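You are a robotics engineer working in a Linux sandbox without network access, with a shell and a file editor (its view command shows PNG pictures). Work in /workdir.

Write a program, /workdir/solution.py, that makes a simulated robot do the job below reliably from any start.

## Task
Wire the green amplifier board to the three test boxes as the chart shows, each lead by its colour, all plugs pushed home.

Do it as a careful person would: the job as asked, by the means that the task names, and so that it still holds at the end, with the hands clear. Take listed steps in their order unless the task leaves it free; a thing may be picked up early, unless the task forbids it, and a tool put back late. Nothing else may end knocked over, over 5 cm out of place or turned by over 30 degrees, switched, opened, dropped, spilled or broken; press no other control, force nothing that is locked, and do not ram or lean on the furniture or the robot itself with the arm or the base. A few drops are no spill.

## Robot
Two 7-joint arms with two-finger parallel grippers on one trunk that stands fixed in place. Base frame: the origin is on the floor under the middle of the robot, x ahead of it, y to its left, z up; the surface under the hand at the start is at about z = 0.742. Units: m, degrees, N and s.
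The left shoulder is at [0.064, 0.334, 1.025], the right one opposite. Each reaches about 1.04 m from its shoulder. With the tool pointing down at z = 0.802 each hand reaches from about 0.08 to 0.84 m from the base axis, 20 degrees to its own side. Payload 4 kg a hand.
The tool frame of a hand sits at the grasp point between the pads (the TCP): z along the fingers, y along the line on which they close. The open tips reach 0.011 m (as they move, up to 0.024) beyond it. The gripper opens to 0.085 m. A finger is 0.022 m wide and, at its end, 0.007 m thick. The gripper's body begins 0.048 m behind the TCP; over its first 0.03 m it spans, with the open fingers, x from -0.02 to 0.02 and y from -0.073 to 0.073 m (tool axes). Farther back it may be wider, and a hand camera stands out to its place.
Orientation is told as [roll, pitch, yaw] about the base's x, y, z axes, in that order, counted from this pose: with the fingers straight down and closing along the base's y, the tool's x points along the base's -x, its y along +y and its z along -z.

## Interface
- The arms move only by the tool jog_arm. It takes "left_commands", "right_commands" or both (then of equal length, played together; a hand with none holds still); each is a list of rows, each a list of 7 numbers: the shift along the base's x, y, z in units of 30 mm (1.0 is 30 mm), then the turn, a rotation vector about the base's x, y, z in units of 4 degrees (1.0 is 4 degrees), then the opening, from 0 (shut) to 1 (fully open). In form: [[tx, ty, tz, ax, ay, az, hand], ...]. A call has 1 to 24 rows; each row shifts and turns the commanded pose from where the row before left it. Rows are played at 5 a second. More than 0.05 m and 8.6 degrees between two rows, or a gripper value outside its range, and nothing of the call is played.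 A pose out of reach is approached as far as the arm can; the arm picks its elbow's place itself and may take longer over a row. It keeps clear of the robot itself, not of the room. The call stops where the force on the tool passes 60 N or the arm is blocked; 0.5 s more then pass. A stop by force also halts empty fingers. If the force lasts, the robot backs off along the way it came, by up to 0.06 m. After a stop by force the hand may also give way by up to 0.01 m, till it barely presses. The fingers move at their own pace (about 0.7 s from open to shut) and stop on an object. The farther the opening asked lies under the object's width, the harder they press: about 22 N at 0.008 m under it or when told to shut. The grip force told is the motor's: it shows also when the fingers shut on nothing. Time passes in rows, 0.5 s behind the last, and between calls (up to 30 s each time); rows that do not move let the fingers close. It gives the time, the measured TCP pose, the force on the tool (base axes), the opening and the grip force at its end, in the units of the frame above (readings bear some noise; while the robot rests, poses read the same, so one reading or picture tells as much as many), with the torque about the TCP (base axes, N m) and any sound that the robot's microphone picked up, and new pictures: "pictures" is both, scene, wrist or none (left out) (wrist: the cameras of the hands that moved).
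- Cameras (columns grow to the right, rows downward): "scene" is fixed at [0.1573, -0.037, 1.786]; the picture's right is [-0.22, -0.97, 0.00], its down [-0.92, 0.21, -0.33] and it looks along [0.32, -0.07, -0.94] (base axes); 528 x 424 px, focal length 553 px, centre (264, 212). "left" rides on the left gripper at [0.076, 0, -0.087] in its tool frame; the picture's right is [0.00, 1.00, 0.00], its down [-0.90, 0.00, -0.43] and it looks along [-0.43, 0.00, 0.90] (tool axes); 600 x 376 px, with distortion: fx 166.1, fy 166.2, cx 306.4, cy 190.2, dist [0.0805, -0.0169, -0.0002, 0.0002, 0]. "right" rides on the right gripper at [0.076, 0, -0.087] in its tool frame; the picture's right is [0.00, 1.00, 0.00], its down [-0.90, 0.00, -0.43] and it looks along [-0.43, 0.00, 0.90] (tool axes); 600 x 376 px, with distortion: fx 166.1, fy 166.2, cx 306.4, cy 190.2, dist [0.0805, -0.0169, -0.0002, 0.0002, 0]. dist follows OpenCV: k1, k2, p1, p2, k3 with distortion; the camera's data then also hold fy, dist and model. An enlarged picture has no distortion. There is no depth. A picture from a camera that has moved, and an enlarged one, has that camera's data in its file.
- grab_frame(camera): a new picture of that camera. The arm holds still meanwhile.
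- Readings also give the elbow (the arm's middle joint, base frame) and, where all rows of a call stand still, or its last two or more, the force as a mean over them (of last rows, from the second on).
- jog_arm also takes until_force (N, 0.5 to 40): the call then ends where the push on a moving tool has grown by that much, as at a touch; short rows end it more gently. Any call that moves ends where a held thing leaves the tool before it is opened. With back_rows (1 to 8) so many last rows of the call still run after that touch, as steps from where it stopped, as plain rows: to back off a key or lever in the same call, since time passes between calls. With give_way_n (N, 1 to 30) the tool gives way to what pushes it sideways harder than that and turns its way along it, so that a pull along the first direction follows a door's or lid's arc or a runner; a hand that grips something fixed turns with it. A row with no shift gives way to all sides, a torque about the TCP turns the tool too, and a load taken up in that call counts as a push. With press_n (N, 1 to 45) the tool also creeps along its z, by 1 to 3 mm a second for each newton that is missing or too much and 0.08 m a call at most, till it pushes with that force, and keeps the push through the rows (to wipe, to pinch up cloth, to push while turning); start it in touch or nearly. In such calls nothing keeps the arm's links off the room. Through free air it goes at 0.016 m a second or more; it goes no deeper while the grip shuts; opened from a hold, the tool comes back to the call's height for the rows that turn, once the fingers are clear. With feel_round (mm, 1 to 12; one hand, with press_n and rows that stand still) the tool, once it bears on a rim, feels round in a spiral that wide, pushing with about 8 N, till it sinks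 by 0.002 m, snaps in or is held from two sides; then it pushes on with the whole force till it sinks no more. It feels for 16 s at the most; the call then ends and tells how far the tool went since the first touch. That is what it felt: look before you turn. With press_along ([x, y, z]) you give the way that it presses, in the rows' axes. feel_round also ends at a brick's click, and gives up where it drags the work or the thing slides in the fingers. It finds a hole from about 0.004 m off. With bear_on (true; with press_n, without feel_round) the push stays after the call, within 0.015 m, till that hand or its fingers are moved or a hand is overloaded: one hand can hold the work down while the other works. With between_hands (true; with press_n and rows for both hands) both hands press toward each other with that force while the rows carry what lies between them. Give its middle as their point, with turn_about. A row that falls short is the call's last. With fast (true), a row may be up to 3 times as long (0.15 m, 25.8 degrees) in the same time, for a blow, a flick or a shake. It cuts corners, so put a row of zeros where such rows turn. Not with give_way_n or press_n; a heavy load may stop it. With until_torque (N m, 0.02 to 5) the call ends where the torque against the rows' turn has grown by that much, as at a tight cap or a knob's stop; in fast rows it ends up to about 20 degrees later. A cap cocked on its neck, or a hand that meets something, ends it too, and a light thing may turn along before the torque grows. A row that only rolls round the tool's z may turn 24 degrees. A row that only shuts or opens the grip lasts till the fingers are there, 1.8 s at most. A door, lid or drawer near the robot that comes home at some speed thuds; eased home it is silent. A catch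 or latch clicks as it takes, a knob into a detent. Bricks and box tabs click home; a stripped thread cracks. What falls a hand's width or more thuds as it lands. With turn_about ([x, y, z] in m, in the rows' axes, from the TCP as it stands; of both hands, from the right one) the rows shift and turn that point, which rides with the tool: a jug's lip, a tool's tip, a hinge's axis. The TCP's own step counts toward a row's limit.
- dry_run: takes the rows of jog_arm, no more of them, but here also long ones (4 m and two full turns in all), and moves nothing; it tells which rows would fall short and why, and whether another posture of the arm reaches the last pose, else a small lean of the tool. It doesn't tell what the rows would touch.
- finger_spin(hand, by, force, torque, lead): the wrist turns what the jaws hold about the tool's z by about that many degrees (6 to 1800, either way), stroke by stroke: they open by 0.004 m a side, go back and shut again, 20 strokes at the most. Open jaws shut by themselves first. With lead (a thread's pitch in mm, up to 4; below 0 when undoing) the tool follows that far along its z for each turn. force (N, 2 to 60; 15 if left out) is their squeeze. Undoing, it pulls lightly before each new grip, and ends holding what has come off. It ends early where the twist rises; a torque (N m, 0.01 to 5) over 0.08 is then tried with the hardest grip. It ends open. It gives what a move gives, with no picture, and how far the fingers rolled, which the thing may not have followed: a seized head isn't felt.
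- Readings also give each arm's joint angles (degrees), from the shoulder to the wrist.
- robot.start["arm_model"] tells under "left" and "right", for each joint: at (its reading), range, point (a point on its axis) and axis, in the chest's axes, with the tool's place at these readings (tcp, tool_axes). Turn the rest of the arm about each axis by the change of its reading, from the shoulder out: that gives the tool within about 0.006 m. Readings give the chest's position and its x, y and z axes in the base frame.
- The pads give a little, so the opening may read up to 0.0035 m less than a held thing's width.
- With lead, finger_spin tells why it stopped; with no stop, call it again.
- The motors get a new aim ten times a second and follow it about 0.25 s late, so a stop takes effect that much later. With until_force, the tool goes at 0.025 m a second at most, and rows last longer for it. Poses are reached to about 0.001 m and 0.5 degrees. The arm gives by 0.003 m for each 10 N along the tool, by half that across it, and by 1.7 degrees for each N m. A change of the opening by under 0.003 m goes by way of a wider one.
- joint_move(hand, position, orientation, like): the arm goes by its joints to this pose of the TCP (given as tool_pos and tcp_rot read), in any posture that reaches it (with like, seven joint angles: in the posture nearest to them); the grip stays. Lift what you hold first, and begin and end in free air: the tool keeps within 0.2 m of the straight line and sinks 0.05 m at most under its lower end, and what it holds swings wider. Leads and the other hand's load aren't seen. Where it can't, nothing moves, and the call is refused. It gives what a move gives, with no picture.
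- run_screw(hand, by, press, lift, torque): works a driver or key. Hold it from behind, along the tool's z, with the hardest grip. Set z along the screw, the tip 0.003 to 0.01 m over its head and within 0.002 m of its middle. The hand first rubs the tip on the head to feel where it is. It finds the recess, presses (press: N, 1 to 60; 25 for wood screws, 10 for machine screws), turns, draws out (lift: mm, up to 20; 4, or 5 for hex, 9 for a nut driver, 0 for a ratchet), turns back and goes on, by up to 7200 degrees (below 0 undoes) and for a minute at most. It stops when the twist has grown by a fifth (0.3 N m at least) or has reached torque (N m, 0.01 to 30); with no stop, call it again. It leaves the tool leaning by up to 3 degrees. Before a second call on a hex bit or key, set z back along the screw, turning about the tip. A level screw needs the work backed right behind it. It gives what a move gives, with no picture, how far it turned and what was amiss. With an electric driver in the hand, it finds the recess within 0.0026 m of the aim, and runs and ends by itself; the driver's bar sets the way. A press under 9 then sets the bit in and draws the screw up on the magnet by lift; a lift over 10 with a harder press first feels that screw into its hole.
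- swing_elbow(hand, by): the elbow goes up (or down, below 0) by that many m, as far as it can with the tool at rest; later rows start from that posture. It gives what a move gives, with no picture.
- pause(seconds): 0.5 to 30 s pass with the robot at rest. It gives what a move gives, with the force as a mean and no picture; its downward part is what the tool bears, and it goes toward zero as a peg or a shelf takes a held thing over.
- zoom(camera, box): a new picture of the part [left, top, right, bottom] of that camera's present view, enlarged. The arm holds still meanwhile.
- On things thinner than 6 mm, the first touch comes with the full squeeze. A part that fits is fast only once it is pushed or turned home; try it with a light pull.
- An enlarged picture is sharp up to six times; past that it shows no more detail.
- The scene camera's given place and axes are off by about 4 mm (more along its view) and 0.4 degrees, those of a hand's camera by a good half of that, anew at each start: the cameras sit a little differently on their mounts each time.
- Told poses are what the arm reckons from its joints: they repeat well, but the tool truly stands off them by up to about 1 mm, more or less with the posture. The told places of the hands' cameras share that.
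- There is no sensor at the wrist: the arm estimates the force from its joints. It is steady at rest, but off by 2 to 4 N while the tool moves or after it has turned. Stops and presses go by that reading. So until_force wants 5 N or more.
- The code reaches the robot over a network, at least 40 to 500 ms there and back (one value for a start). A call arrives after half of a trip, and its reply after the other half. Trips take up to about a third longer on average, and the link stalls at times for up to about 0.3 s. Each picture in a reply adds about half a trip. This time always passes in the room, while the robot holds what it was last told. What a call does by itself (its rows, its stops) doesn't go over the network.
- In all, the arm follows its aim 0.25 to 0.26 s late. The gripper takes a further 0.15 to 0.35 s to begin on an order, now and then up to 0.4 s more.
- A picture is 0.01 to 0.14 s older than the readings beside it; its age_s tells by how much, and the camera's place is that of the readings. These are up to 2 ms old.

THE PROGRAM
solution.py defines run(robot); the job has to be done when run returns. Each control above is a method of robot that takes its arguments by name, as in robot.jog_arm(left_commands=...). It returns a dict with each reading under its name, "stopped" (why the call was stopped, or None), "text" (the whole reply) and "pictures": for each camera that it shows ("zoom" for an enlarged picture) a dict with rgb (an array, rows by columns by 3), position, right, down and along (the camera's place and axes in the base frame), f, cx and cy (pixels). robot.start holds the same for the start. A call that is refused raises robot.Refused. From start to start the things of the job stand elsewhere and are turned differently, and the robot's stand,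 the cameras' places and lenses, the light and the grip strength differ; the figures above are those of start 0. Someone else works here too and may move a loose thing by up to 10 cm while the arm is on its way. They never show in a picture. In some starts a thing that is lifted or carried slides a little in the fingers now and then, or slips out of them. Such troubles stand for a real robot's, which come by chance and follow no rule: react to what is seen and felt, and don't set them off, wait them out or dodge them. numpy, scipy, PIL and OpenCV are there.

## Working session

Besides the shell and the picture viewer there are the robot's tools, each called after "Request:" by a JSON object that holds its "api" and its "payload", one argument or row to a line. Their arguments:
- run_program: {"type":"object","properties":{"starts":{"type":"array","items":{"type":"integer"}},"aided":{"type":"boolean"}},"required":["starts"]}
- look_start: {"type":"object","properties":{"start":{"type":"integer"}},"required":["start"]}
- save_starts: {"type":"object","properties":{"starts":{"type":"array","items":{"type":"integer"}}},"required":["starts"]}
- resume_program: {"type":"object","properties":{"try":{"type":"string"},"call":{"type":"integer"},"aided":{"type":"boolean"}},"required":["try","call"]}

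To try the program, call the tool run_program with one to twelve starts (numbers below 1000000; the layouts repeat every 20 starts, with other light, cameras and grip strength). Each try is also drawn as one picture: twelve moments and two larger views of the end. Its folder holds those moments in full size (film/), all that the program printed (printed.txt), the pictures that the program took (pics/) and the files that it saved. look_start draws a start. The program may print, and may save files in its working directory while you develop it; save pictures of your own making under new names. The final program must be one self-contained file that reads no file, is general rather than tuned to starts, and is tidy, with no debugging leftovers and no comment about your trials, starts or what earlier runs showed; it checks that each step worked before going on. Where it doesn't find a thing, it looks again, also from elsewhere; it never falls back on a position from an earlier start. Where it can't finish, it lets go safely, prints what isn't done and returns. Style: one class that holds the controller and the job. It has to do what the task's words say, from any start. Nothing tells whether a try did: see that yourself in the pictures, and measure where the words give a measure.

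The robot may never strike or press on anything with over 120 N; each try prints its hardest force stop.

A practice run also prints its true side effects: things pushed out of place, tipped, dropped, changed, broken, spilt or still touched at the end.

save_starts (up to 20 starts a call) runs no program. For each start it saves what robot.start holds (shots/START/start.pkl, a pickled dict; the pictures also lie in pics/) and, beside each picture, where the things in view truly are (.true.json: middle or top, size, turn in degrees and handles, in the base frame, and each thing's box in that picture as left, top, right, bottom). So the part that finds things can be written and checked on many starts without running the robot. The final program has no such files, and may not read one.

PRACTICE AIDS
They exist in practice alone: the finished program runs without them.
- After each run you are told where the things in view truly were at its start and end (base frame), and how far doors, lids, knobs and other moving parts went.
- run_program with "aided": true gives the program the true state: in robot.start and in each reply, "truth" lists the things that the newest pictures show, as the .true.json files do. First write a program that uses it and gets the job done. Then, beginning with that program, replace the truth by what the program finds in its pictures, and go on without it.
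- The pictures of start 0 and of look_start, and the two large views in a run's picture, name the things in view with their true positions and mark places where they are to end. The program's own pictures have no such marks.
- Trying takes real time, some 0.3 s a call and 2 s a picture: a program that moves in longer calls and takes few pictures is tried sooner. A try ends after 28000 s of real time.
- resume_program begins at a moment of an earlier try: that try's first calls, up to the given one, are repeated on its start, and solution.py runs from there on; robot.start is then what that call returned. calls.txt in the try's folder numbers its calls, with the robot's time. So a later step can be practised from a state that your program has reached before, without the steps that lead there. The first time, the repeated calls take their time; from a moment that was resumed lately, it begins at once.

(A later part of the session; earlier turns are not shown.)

```bash
cd /workdir && ls && wc -l src/*.py && cat src/10_head.py src/20_motion.py src/25_places.py src/30_camera.py
```

```text
__pycache__
build.py
dev.py
ed.py
lib0.py
main.py
mont.py
pics
runs
shots
solution.py
src
start0
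t1.py
t2.py
t3.py
t4.py
t5.py
t_a.py
t_dim.py
t_dim2.py
t_kin.py
t_lie.py
t_lie2.py
t_top.py
v
   43 src/10_head.py
  215 src/20_motion.py
   14 src/25_places.py
   61 src/30_camera.py
  107 src/40_survey.py
  141 src/50_plugs.py
  107 src/60_pick.py
  104 src/70_take.py
  127 src/80_plug.py
  919 total
from collections import namedtuple

import cv2
import numpy as np
from scipy.optimize import least_squares, linear_sum_assignment
from scipy.spatial.transform import Rotation

HANDS = ("left", "right")
OTHER = {"left": "right", "right": "left"}
UP = np.array([0.0, 0.0, 1.0])
FINGERS_DOWN = np.diag([-1.0, 1.0, -1.0])

# Sizes of the things, m.
TABLE_Z = 0.742
BOARD_HEIGHT, BOX_HEIGHT = 0.035, 0.055
PITCH = 0.038
PIN, BODY, TAIL = 0.017, 0.030, 0.010
PIN_RADIUS, BODY_RADIUS, CABLE_RADIUS = 0.002, 0.00595, 0.0016
COLOURS = ("red", "yellow", "black", "green", "blue", "white")

# How the hands lean while they hold a plug upright, degrees.
LEAN = 35.0
SIDE = {"left": 1.0, "right": -1.0}

# A plug as it is seen: how well it fits, the middle of its body, and its axis from the pin to the cable.
Plug = namedtuple("Plug", "score middle way")


class Wiring:
    def __init__(self, robot):
        self.robot = robot
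        self.state = dict(robot.start)
        self.opening = {hand: min(1.0, self.gap(hand) / 0.085) for hand in HANDS}
        self.chain = {hand: self.read_chain(hand) for hand in HANDS}
        self.wall_y = -0.47
        self.table_z = TABLE_Z
        self.sockets = {}
        self.station = None
        self.overview = []
        self.holds = {hand: None for hand in HANDS}
        self.in_hand = {}
        self.random = np.random.default_rng(0)

    # ------------------------------------------------------------------ readings

    def pose(self, hand):
        turn = Rotation.from_euler("xyz", self.state[hand + "_tcp_rot"], degrees=True)
        return np.array(self.state[hand + "_tool_pos"]), turn.as_matrix() @ FINGERS_DOWN

    def joints(self, hand):
        return np.radians(self.state[hand + "_joint angles"])

    def gap(self, hand):
        return self.state[hand + "_finger_gap"]

    def force(self, hand):
        return np.array(self.state[hand + "_contact_force"])

    def call(self, control, **arguments):
        reply = getattr(self.robot, control)(**arguments)
        self.state.update(reply)
        return reply

    # ------------------------------------------------------------------ arm model

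    @staticmethod
    def attitude(heading, lean=0.0):
        """Tool axes with the fingers leaning toward `heading` and the camera on the near, lower side."""
        return Rotation.from_euler("yz", [-lean, heading], degrees=True).as_matrix() @ FINGERS_DOWN

    def read_chain(self, hand):
        model = self.state["arm_model"][hand]
        axes, origin = np.array(self.state["chest axes"]).T, np.array(self.state["chest position"])
        joint_axes = np.array(model["axis"]) @ axes.T
        joint_axes /= np.linalg.norm(joint_axes, axis=1, keepdims=True)
        cross = np.array([np.cross(np.eye(3), axis) for axis in joint_axes])
        return dict(at=np.radians(model["at"]), range=np.radians(model["range"]), axes=joint_axes,
                    cross=cross, cross2=cross @ cross, points=np.array(model["point"]) @ axes.T + origin,
                    tcp=axes @ model["tcp"] + origin,
                    tool=Rotation.from_matrix(axes @ np.array(model["tool_axes"]).T).as_matrix())

    def forward(self, hand, q):
        """Tool position, tool axes, joint points and Jacobian at the joint angles q."""
        chain = self.chain[hand]
        change = (q - chain["at"])[:, None, None]
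        turns = np.eye(3) + np.sin(change) * chain["cross"] + (1 - np.cos(change)) * chain["cross2"]
        turn, shift = np.eye(3), np.zeros(3)
        points, axes = np.empty((7, 3)), np.empty((7, 3))
        for i in range(7):
            points[i], axes[i] = turn @ chain["points"][i] + shift, turn @ chain["axes"][i]
            turn = turn @ turns[i]
            shift = points[i] - turn @ chain["points"][i]
        tcp = turn @ chain["tcp"] + shift
        return tcp, turn @ chain["tool"], points, np.vstack([np.cross(axes, tcp - points).T, axes.T])

    def inverse(self, hand, q, position, axes, steps=25):
        """The joint angles for a pose that lie nearest to q, or None."""
        q = np.array(q, float)
        for _ in range(steps):
            tcp, tool, _, jacobian = self.forward(hand, q)
            error = np.r_[position - tcp, cv2.Rodrigues(axes @ tool.T)[0].ravel()]
            if np.abs(error).max() < 2e-4:
                return q
            step = jacobian.T @ np.linalg.solve(jacobian @ jacobian.T + 2e-5 * np.eye(6), error)
            q += step * min(1.0, 0.3 / np.abs(step).max())
        return None

    def spheres(self, hand, q):
        """Centres and radii of spheres that cover the arm."""
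        tcp, tool, points, _ = self.forward(hand, q)
        links = np.vstack([np.linspace(points[1], points[3], 7), np.linspace(points[3], points[5], 6)[1:]])
        parts = np.array([[0, 0, -0.25, 0.048], [0, 0, -0.19, 0.048], [0, 0, -0.14, 0.048],
                          [-0.005, 0, -0.085, 0.048], [0.076, 0, -0.09, 0.025],
                          [0.06, 0.03, -0.14, 0.025], [0.06, -0.03, -0.14, 0.025],
                          [0, 0.035, -0.045, 0.03], [0, -0.035, -0.045, 0.03], [0, 0, 0, 0.022]])
        return (np.vstack([links, tcp + parts[:, :3] @ tool.T]),
                np.r_[np.full(len(links), 0.055), parts[:, 3]])

    def clearance(self, hand, q, other_q=None):
        """Least distance of the arm from the side wall, the chart and the other arm."""
        centres, radii = self.spheres(hand, q)
        others, other_radii = self.spheres(OTHER[hand], self.joints(OTHER[hand]) if other_q is None else other_q)
        apart = np.linalg.norm(centres[:, None] - others, axis=2) - radii[:, None] - other_radii
        room = min((centres[:, 1] - radii).min() - self.wall_y, apart.min() - 0.015)
        if self.station is not None:
            local = self.to_station(centres)
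            front = (0.25 - local[:, 0]) * 0.88 + (centres[:, 2] - self.table_z) * 0.47
            outside = np.maximum.reduce([front, np.abs(local[:, 1]) - 0.23, centres[:, 2] - self.table_z - 0.29])
            room = min(room, (outside - radii).min())
        return room

    def slack(self, hand, q):
        """Least distance of a joint from its limits, radians."""
        limits = self.chain[hand]["range"]
        return min((q - limits[:, 0]).min(), (limits[:, 1] - q).min())

    def discomfort(self, hand, q):
        """Low for a posture with the elbow up, the wrist bent, and room all round."""
        limits = self.chain[hand]["range"]
        near_limit = np.maximum(0, (0.5, 0.3, 0.5, 0.3, 0.5, 0.5, 0.5) - np.minimum(q - limits[:, 0], limits[:, 1] - q))
        return (8 * (near_limit ** 2).sum() + 0.3 * q[2] ** 2 + max(0, 0.6 - q[5]) ** 2
                + 600 * max(0, 0.06 - self.clearance(hand, q)) ** 2)

    def postures(self, hand, position, axes):
        """The postures that reach a pose within the joints' limits, the most comfortable first."""
        wrist = position - 0.31 * axes[:, 2] - self.chain[hand]["points"][1]
        azimuth = np.arctan2(wrist[1], wrist[0]) * np.sign(self.chain[hand]["axes"][0, 2])
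        seeds = [np.array([azimuth, 0.6, 0, 1.5, 0, 0.9, roll]) for roll in (0, 1.6, -1.6, 3.1)]
        seed = min(seeds, key=lambda q: -np.trace(self.forward(hand, q)[1].T @ axes))
        first = self.inverse(hand, seed, position, axes, 80)
        if first is None:
            return []
        family = [first]
        for sign in (1, -1):
            q, way = first, sign * np.eye(7)[2]
            for _ in range(18):
                null = np.linalg.svd(self.forward(hand, q)[3])[2][-1]
                way = null * np.sign(null @ way)
                q = self.inverse(hand, q + 0.22 * way, position, axes)
                if q is None:
                    break
                family.append(q)
        family += [q * [1, 1, 1, 1, 1, -1, 1] + [0, 0, 0, 0, np.pi, 0, np.pi] for q in family if q[5] < 0]
        family = [(q + np.pi) % (2 * np.pi) - np.pi for q in family]
        family = [q for q in family if self.slack(hand, q) > 0.08]
        return sorted(family, key=lambda q: self.discomfort(hand, q))

    @staticmethod
    def between(start, end, count):
        """`count` evenly spaced poses after `start`, up to `end`."""
        turn = Rotation.from_matrix(end[1] @ start[1].T).as_rotvec()
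        return [(start[0] + t * (end[0] - start[0]), Rotation.from_rotvec(t * turn).as_matrix() @ start[1])
                for t in np.arange(1, count + 1) / count]

    @staticmethod
    def rows_needed(start, end, step):
        angle = Rotation.from_matrix(end[1] @ start[1].T).magnitude()
        return int(max(1, np.ceil(np.linalg.norm(end[0] - start[0]) / step), np.ceil(angle / np.radians(7))))

    def follow(self, hand, q, end):
        """The posture in which a straight move from q to the pose `end` arrives, or None if it is unsafe."""
        start = self.forward(hand, q)[:2]
        least = min(0.005, self.clearance(hand, q) - 0.002)
        tightest = min(0.04, self.slack(hand, q) - 0.01)
        for position, axes in self.between(start, end, self.rows_needed(start, end, 0.03)):
            q = self.inverse(hand, q, position, axes)
            if q is None or self.slack(hand, q) < tightest or self.clearance(hand, q) < least:
                return None
        return q

    def sweep_is_clear(self, hand, q, lowest):
        """Whether the arm can go by its joints from where it is to q, with the tool above `lowest`."""
        start = self.joints(hand)
        least = min(0.005, self.clearance(hand, start) - 0.002)
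        return all(self.clearance(hand, on_way) >= least and self.forward(hand, on_way)[0][2] > lowest
                   for on_way in np.linspace(start, q, 16))

    # ------------------------------------------------------------------ moves

    def jog(self, goals, step=0.035, rest=0, **options):
        """Move one or both hands straight to their goals, {hand: (position, axes)}. Returns why it stopped."""
        starts = {hand: self.pose(hand) for hand in goals}
        count = max(self.rows_needed(starts[hand], goals[hand], step) for hand in goals)
        rows = {}
        for hand, (position, axes) in goals.items():
            turn = Rotation.from_matrix(axes @ starts[hand][1].T).as_rotvec(degrees=True)
            row = np.r_[(position - starts[hand][0]) / 0.03, turn / 4] / count
            rows[hand] = [[*row.tolist(), self.opening[hand]]] * count + [[0] * 6 + [self.opening[hand]]] * rest
        for first in range(0, count + rest, 24):
            commands = {hand + "_commands": rows[hand][first:first + 24] for hand in goals}
            stopped = self.call("jog_arm", **commands, **options)["stopped"]
            if stopped:
                return stopped
        return None

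    def shift(self, hand, by, **options):
        position, axes = self.pose(hand)
        return self.jog({hand: (position + by, axes)}, **options)

    def settle(self, hand, position, axes):
        """Take out what is left of the pose error."""
        for _ in range(2):
            if np.linalg.norm(self.pose(hand)[0] - position) > 0.0005:
                self.jog({hand: (position, axes)})

    def swing(self, hand, position, axes, q):
        """Go by the joints to a pose, into the posture q."""
        orientation = Rotation.from_matrix(axes @ FINGERS_DOWN).as_euler("xyz", degrees=True)
        try:
            reply = self.call("joint_move", hand=hand, position=position.tolist(),
                              orientation=orientation.tolist(), like=np.degrees(q).tolist())
        except self.robot.Refused:
            return False
        return not reply["stopped"]

    def travel(self, hand, position, axes, lowest=None, step=0.035):
        """Bring a hand through free air to a pose and into a good posture. Returns whether it is there."""
        position = np.array(position, float)
        if lowest is None:
            lowest = min(position[2], self.pose(hand)[0][2]) - 0.04
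        straight = self.follow(hand, self.joints(hand), (position, axes))
        worst = np.inf if straight is None else self.discomfort(hand, straight)
        if worst > 0.2:
            for q in self.postures(hand, position, axes)[:12]:
                if self.discomfort(hand, q) > worst - 0.12:
                    break
                if self.sweep_is_clear(hand, q, lowest) and self.swing(hand, position, axes, q):
                    return True
        if straight is None or self.jog({hand: (position, axes)}, step):
            return False
        return np.linalg.norm(self.pose(hand)[0] - position) < 0.01

    def grip(self, hand, width):
        """Open or shut the fingers toward `width`; returns the gap they reach."""
        self.opening[hand] = float(np.clip(width / 0.085, 0, 1))
        self.call("jog_arm", **{hand + "_commands": [[0] * 6 + [self.opening[hand]]]})
        return self.gap(hand)

    def azimuth(self, hand, position):
        """The direction from the hand's shoulder to a place, degrees."""
        offset = position - self.chain[hand]["points"][1]
        return np.degrees(np.arctan2(offset[1], offset[0]))

    def easy(self, hand, position, lean):
        """An attitude at this place that keeps the wrist well within its range."""
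        return self.attitude(self.azimuth(hand, position) + 33, lean)

    def park(self, hand):
        """Raise a hand to its own side, out of the other's way."""
        position = np.array([0.46, 0.38, 1.1] if hand == "left" else [0.44, self.wall_y + 0.16, 1.17])
        return self.travel(hand, position, self.easy(hand, position, 15))

    # ------------------------------------------------------------------ cameras

    @staticmethod
    def project(picture, points):
        """Pixels of base-frame points."""
        offset = np.asarray(points) - picture["position"]
        depth = np.maximum(offset @ picture["along"], 1e-3)
        x, y = offset @ picture["right"] / depth, offset @ picture["down"] / depth
        if picture.get("dist") is not None:
            square = np.minimum(x * x + y * y, 4.0)
            scale = 1 + picture["dist"][0] * square + picture["dist"][1] * square ** 2
            x, y = x * scale, y * scale
        return np.stack([x * picture["f"] + picture["cx"], y * picture["f"] + picture["cy"]], axis=-1)

    def sample(self, picture, points, image=None):
        """What the picture shows at base-frame points (rows x columns x 3), and where it shows anything."""
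        pixels = self.project(picture, points).astype(np.float32)
        height, width = picture["rgb"].shape[:2]
        inside = ((pixels >= 0) & (pixels <= (width - 1, height - 1))).all(axis=-1)
        image = picture["rgb"].astype(np.float32) if image is None else image
        return cv2.remap(image, pixels[..., 0], pixels[..., 1], cv2.INTER_LINEAR, None, cv2.BORDER_REPLICATE), inside

    def camera(self, hand):
        """The hand camera's data at the hand's present pose."""
        first = self.robot.start["pictures"][hand]
        turn = Rotation.from_euler("xyz", self.robot.start[hand + "_tcp_rot"], degrees=True)
        position, axes = self.pose(hand)
        turn = axes @ (turn.as_matrix() @ FINGERS_DOWN).T
        view = dict(first, position=position + turn @ (first["position"] - self.robot.start[hand + "_tool_pos"]))
        view.update({name: turn @ first[name] for name in ("right", "down", "along")})
        return view

    def look(self, hand, centre, reach):
        """An enlarged picture of the space within `reach` (m, along x, y, z) of the centre."""
        corners = centre + np.array(np.meshgrid(*[[-1, 1]] * 3)).reshape(3, -1).T * reach
        view = self.camera(hand)
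        pixels = self.project(view, corners)
        size = np.array(view["rgb"].shape[1::-1])
        low, high = np.clip(pixels.min(axis=0), 0, size), np.clip(pixels.max(axis=0), 0, size)
        half = size * np.clip(((high - low) / size).max(), 1 / 6, 0.75) / 2
        middle = np.clip((low + high) / 2, half, size - half)
        box = [int(round(value)) for value in (*(middle - half), *(middle + half))]
        return self.call("zoom", camera=hand, box=box)["pictures"]["zoom"]

    @staticmethod
    def grid(centre, half_x, half_y, cell):
        """Points of a level plane round the centre; rows run along x, columns along y."""
        xs = np.arange(-round(half_x / cell), round(half_x / cell) + 1) * cell
        ys = np.arange(-round(half_y / cell), round(half_y / cell) + 1) * cell
        x, y = np.meshgrid(xs, ys, indexing="ij")
        return np.asarray(centre) + np.stack([x, y, 0 * x], axis=-1)

    def to_station(self, points):
        """Base-frame points as (beyond the board's row of sockets, left of its middle)."""
        origin, axes = self.station
        return (np.asarray(points) - origin) @ axes[:, :2]

    def from_station(self, beyond, left, z):
        origin, axes = self.station
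        return np.r_[(origin + axes @ [beyond, left, 0])[:2], z]
```

```bash
cd /workdir && cat src/40_survey.py src/50_plugs.py
```

```text
    # ------------------------------------------------------------------ finding the sockets

    def find_board(self, picture):
        """Look for a row of six gold rings on green; returns (score, middle of the row, its turn)."""
        cell = 0.002
        points = self.grid((0.52, -0.08, self.table_z + BOARD_HEIGHT), 0.25, 0.36, cell)
        top, inside = self.sample(picture, points)
        red, green = np.log(top[..., 0] + 8), np.log(top[..., 1] + 8)
        disc = cv2.getStructuringElement(cv2.MORPH_ELLIPSE, (7, 7)).astype(np.float32)
        around = cv2.getStructuringElement(cv2.MORPH_ELLIPSE, (17, 17)).astype(np.float32)
        around[2:15, 2:15] *= 1 - cv2.getStructuringElement(cv2.MORPH_ELLIPSE, (13, 13))
        brighter = cv2.filter2D(red, -1, disc / disc.sum()) - cv2.filter2D(red, -1, around / around.sum())
        greener = cv2.filter2D(green - red, -1, around / around.sum())
        ring = np.clip(np.minimum(brighter, greener), 0, 0.6) * inside
        best = (0.0, None, 0.0)
        for turn in np.radians(np.arange(-20, 20.1, 1.0)):
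            way = np.array([np.cos(turn), -np.sin(turn)]) * PITCH / cell
            row = sum(cv2.warpAffine(ring, np.c_[np.eye(2), (i - 2.5) * way], ring.shape[::-1]) for i in range(6)) / 6
            peak = np.unravel_index(row.argmax(), row.shape)
            if row[peak] > best[0]:
                best = (row[peak], points[peak], turn)
        return best

    def ring_scores(self, picture, centre, reach, cell):
        """How well each point of a level patch fits the middle of a socket's ring and hole."""
        margin = round(0.011 / cell)
        points = self.grid(centre, reach[0] + margin * cell, reach[1] + margin * cell, cell)
        top, inside = self.sample(picture, points)
        top = cv2.GaussianBlur(np.sqrt(top), (0, 0), 0.0003 / cell)
        gx, gy = cv2.Sobel(top, cv2.CV_32F, 0, 1), cv2.Sobel(top, cv2.CV_32F, 1, 0)
        along, across = (gx * gx - gy * gy).sum(axis=2), 2 * (gx * gy).sum(axis=2)
        strength = (gx * gx + gy * gy).sum(axis=2) + (0.002 * 8 / 0.0003 * cell * 2) ** 2 * 150
        x, y = self.grid((0, 0, 0), margin * cell, margin * cell, cell).transpose(2, 0, 1)[:2]
        radius, angle = np.hypot(x, y), np.arctan2(y, x)
        ring = 0.0085 if centre[2] < self.table_z + (BOARD_HEIGHT + BOX_HEIGHT) / 2 else 0.0080
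        outer, inner = np.exp(-((radius - ring) / 0.0007) ** 2), np.exp(-((radius - 0.0025) / 0.0007) ** 2)
        weight = 0.6 * outer / outer.sum() + 0.4 * inner / inner.sum()
        score = (cv2.filter2D(along / strength * inside, -1, weight * np.cos(2 * angle))
                 + cv2.filter2D(across / strength * inside, -1, weight * np.sin(2 * angle)))
        return score[margin:-margin, margin:-margin], points[margin:-margin, margin:-margin]

    def find_ring(self, picture, centre, reach):
        """The middle of the socket within `reach` of the centre, at the centre's height, and its score."""
        score, points = self.ring_scores(picture, centre, (reach, reach), 0.0003)
        peak = np.maximum(score - 0.9 * score.max(), 0)
        if not peak.any():
            return centre, 0.0
        return (points * peak[..., None]).sum(axis=(0, 1)) / peak.sum(), float(score.max())

    def locate_station(self):
        """Find the board and with it the frame of the work place."""
        for x, y in ((0.52, -0.05), (0.45, 0.1), (0.5, -0.15), (0.6, 0.0)):
            if not self.travel("left", (x, y, 1.0), self.attitude(0, 12)):
                continue
            score, middle, turn = self.find_board(self.look("left", np.array([x + 0.03, y - 0.05, 0.78]), (0.17, 0.2, 0)))
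            if score > 0.35:
                self.station = (middle, Rotation.from_euler("z", turn).as_matrix())
                self.wall_y = middle[1] - 0.4
                return True
        return False

    def rings_in_view(self, picture):
        """The sockets that a picture shows, {(row, index): (point, score)}; the index counts from the left."""
        seen = {}
        for i in range(6):
            guess = self.from_station(0, (2.5 - i) * PITCH, self.table_z + BOARD_HEIGHT)
            seen["board", i] = self.find_ring(picture, guess, 0.012)
        for box in range(3):
            guess = self.from_station(0.072, (1 - box) * 0.095, self.table_z + BOX_HEIGHT)
            cell = 0.0006
            score, points = self.ring_scores(picture, guess, (0.03, 0.025 + PITCH / 2), cell)
            pair = cv2.dilate(score, np.ones((7, 3)))
            half = round(PITCH / 2 / cell)
            pair = pair[:, 2 * half:] + pair[:, :-2 * half]
            middle = points[:, half:-half][np.unravel_index(pair.argmax(), pair.shape)]
            for side in range(2):
                seen["box", 2 * box + side] = self.find_ring(picture, middle + (0, (0.5 - side) * PITCH, 0), 0.006)
        return {name: point for name, (point, score) in seen.items() if score > 0.55}

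    def survey(self):
        """Measure the twelve sockets from several sides."""
        hand, axes = "left", self.easy("left", self.station[0], LEAN)
        sights = {}
        middle = self.from_station(0.035, 0, self.table_z + 0.045)
        for count, (beyond, left, height) in enumerate([(0.0, 0.07, 0.15), (0.04, 0.0, 0.17), (-0.02, -0.04, 0.13),
                                                        (0.03, 0.04, 0.2), (-0.04, 0.02, 0.18), (0.02, -0.05, 0.16)]):
            if count >= 3 and len(sights) == 12 and min(map(len, sights.values())) >= 2:
                break
            if self.travel(hand, self.from_station(beyond, left, middle[2] + height), axes):
                picture = self.look(hand, middle, (0.05, 0.135, 0))
                for name, point in self.rings_in_view(picture).items():
                    sights.setdefault(name, []).append((picture["position"], point))
        if len(sights) < 12:
            return False
        for row in ("board", "box"):
            names = [name for name in sights if name[0] == row]

            def crossings(name, z):
                return np.array([eye + (point - eye) * (z - eye[2]) / (point[2] - eye[2]) for eye, point in sights[name]])

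            def scatter(z):
                return np.concatenate([(crossings(name, z[0]) - crossings(name, z[0]).mean(axis=0)).ravel() for name in names])

            fit = least_squares(scatter, [sights[names[0]][0][1][2]], loss="soft_l1", f_scale=0.0005, x_scale=0.001)
            self.sockets.update({name: np.median(crossings(name, fit.x[0]), axis=0) for name in names})
        return True

    # ------------------------------------------------------------------ finding plugs

    @staticmethod
    def unit(vectors):
        return vectors / np.linalg.norm(vectors, axis=-1, keepdims=True)

    @staticmethod
    def likeness(picture, colour):
        """For each pixel, from 0 to 1, how well it suits a lead of this colour."""
        image = np.log(cv2.GaussianBlur(picture["rgb"].astype(np.float32), (0, 0), 1.0) + 6)
        red, green, blue = image.transpose(2, 0, 1)
        brightest, darkest = image.max(axis=2), image.min(axis=2)
        light = brightest - np.percentile(brightest, 85)
        tint = brightest - darkest
        margin = {"red": (red - np.maximum(green, blue) - 0.45) / 0.25,
                  "yellow": (np.minimum(red, green) - blue - 0.45) / 0.3,
                  "green": (green - np.maximum(red, blue) - 0.18) / 0.17,
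                  "blue": (blue - np.maximum(red, green) - 0.22) / 0.18,
                  "black": np.minimum((-light - 0.55) / 0.3, (0.55 - tint) / 0.2),
                  "white": np.minimum((light + 0.9) / 0.3, (0.3 - tint) / 0.1)}[colour]
        return np.clip(margin, 0, 1)

    @staticmethod
    def gradients(image, blur):
        """Products xx, xy and yy of the colour gradient, scaled so that they don't depend on the blur."""
        smooth = cv2.GaussianBlur(np.sqrt(image.astype(np.float32)), (0, 0), blur)
        gx, gy = (cv2.Sobel(smooth, cv2.CV_32F, *order, scale=blur / 8) for order in ((1, 0), (0, 1)))
        return np.dstack([(gx * gx).sum(axis=2), (gx * gy).sum(axis=2), (gy * gy).sum(axis=2)])

    @staticmethod
    def outline(gripped=False):
        """Short strokes on a plug's outline, as (along the axis, to the side, toward the eye) from its middle."""
        tip, front, back = -BODY / 2 - PIN, -BODY / 2, BODY / 2
        around = np.radians(np.linspace(-65, 65, 17))
        arc = np.c_[0 * around, np.sin(around), np.cos(around)]
        lines = [(tip, 0, 0) + 0.0009 * arc[2::4], (front, 0, 0) + BODY_RADIUS * arc,
                 (back - 0.0004, 0, 0) + BODY_RADIUS * arc[::4]]
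        flanks = (((tip + 0.0003, 0.001), (tip + 0.0025, PIN_RADIUS), 2),
                  ((tip + 0.003, PIN_RADIUS), (front - 0.005, PIN_RADIUS), 5),
                  ((front + 0.001, BODY_RADIUS), (front + 0.007 if gripped else back - 0.001, BODY_RADIUS), 9),
                  ((back + 0.003, 0.00355), (back + TAIL, 0.0025), 6),
                  ((back + TAIL + 0.001, CABLE_RADIUS), (back + TAIL + 0.007, CABLE_RADIUS), 3))
        lines += [np.linspace((*start, 0), (*end, 0), count) * (1, side, 1)
                  for start, end, count in flanks for side in (-1, 1)]
        return np.concatenate([np.stack([line[:-1], line[1:]], axis=1) for line in lines])

    def plug_scores(self, picture, gradients, likeness, strokes, middles, ways, faint):
        """How well plugs at these poses fit a picture; edges count fully when they are well above `faint`."""
        side = self.unit(np.cross(ways, picture["position"] - middles))
        frames = np.stack([ways, side, np.cross(side, ways)], axis=1)
        ends = middles[:, None, None] + strokes @ frames[:, None]
        dx, dy = self.unit(np.diff(self.project(picture, ends), axis=2)[:, :, 0] + 1e-9).transpose(2, 0, 1)
        products, inside = self.sample(picture, ends.mean(axis=2), gradients)
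        xx, xy, yy = products.transpose(2, 0, 1)
        across = np.sqrt(np.maximum(xx * dy * dy - 2 * xy * dx * dy + yy * dx * dx, 0))
        along = np.sqrt(np.maximum(xx * dx * dx + 2 * xy * dx * dy + yy * dy * dy, 0))
        shape = (inside * (across - along) / (across + along + faint)).mean(axis=1)
        within = [(s, y, 0.005) for s in (-0.012, -0.004, 0.004, 0.011) for y in (-0.003, 0, 0.003)]
        within += [(s, 0, 0.002) for s in (0.019, 0.023, 0.028)]
        beside = [(s, y * sign, 0) for s, y in ((-0.022, 0.005), (-0.028, 0.005), (0.022, 0.006), (0.029, 0.005))
                  for sign in (-1, 1)]
        skin, backdrop = (self.sample(picture, middles[:, None] + np.array(spots) @ frames, likeness)[0].mean(axis=1)
                          for spots in (within, beside))
        return shape * skin * (1 - 0.25 * backdrop)

    def fit_plug(self, pictures, colour, guess, shift, turn, gripped=False):
        """The pose near the guess that best fits all pictures. The rows of `shift` and `turn` span its leeway."""
        strokes = self.outline(gripped)
        likeness = [self.likeness(picture, colour) for picture in pictures]
        scales = [picture["f"] / np.linalg.norm(guess.middle - picture["position"]) for picture in pictures]
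        leeway = np.block([[np.array(shift), np.zeros((len(shift), 3))], [np.zeros((len(turn), 3)), np.array(turn)]])
        mean, spread = np.zeros(len(leeway)), np.eye(len(leeway))

        def rate(steps, faint):
            poses = np.r_[guess.middle, guess.way] + steps @ leeway
            middles, ways = poses[:, :3], self.unit(poses[:, 3:])
            scores = np.mean([self.plug_scores(*view, strokes, middles, ways, faint)
                              for view in zip(pictures, gradients, likeness)], axis=0)
            return scores, middles, ways

        for blur, faint, rounds in ((0.0009, 0.6, 7), (0.0002, 1.5, 12)):
            gradients = [self.gradients(picture["rgb"], max(1.0, blur * scale)) for picture, scale in zip(pictures, scales)]
            for _ in range(rounds):
                steps = self.random.multivariate_normal(mean, spread, 300)
                best = steps[np.argsort(0.001 * (steps ** 2).sum(axis=1) - rate(steps, faint)[0])[:30]]
                spread = 0.25 * spread + 0.75 * (best - mean).T @ (best - mean) / len(best)
                mean = best.mean(axis=0)
            spread = 2 * spread
        return Plug(*(values[0] for values in rate(mean[None], 0.25)))

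    def scan_plugs(self, picture, colour, points, turns, count):
        """Rough poses of plugs that lie in a plane, given as a 1 mm grid, turned from its first axis by `turns`."""
        flat, inside = self.sample(picture, points)
        likeness = self.sample(picture, points, self.likeness(picture, colour))[0] * inside
        if likeness.sum() < 100:
            return []
        xx, xy, yy = self.gradients(flat, 1.0).transpose(2, 0, 1)
        edges = [cv2.GaussianBlur(part * inside / (xx + yy + 0.1), (0, 0), 0.6) for part in (yy - xx, 2 * xy)]
        strokes = self.outline()[..., :2] * 1000
        body = np.array([[s, y] for s in range(-12, 13) for y in range(-4, 5)])
        scores = []
        for turn in turns:
            rotation = np.array([[np.cos(turn), np.sin(turn)], [-np.sin(turn), np.cos(turn)]])
            steps = np.diff(strokes @ rotation, axis=1)[:, 0]
            angles = 2 * np.arctan2(steps[:, 1], steps[:, 0])
            kernels = np.zeros((3, 71, 71), np.float32)
            for kernel, places, weights in zip(kernels, (strokes.mean(axis=1),) * 2 + (body,),
                                               (-np.cos(angles), -np.sin(angles), 1.0)):
                np.add.at(kernel, tuple(np.round(places @ rotation + 35).astype(int).T), weights / len(places))
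            first, second, skin = (cv2.filter2D(image, -1, kernel) for image, kernel in zip(edges + [likeness], kernels))
            scores.append((first + second) * skin)
        score, best_turn = np.max(scores, axis=0), np.array(turns)[np.argmax(scores, axis=0)]
        peaks = np.argwhere((score == cv2.dilate(score, np.ones((11, 11)))) & (score > 0.12))
        axes = self.unit(np.array([points[1, 0] - points[0, 0], points[0, 1] - points[0, 0]]))
        plugs = [Plug(score[i, j], points[i, j], [np.cos(best_turn[i, j]), np.sin(best_turn[i, j])] @ axes) for i, j in peaks]
        return sorted(plugs, key=lambda plug: -plug.score)[:count]

    def lying_plugs(self, picture, colour, centre, reach):
        """The plugs of a colour that lie level within `reach` (x, y) of the centre, at its height; best first."""
        points = self.grid(centre, reach[0] + 0.03, reach[1] + 0.03, 0.001)
        plugs = []
        for guess in self.scan_plugs(picture, colour, points, np.radians(np.arange(0, 360, 7.5)), 4):
            plug = max((self.fit_plug([picture], colour, guess._replace(way=sign * guess.way), np.eye(3)[:2] * 0.002,
                                      [np.cross(UP, guess.way) * 0.08]) for sign in (1, -1)), key=lambda p: p.score)
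            if plug.score > 0.38 and all(np.linalg.norm(plug.middle - known.middle) > 0.009 for known in plugs):
                plugs.append(plug)
        return sorted(plugs, key=lambda plug: -plug.score)

    def upright_guesses(self, picture, colour, centre, reach):
        """Rough poses of plugs that hang, pin down, within `reach` of the centre; best first."""
        away = self.unit((centre - picture["position"]) * (1, 1, 0))
        side = np.cross(UP, away)
        flat = self.grid((0, 0, 0), reach + 0.03, reach + 0.01, 0.001)
        ray = centre - picture["position"]
        steps = round(reach / np.linalg.norm(ray) / 0.15)
        guesses = []
        for scale in 1.13 ** np.arange(-steps, steps + 1):
            points = picture["position"] + scale * ray + flat[..., :1] * UP + flat[..., 1:2] * side
            guesses += self.scan_plugs(picture, colour, points, np.radians(np.arange(-24, 25, 6)), 3)
        return sorted(guesses, key=lambda plug: -plug.score)[:4]
```

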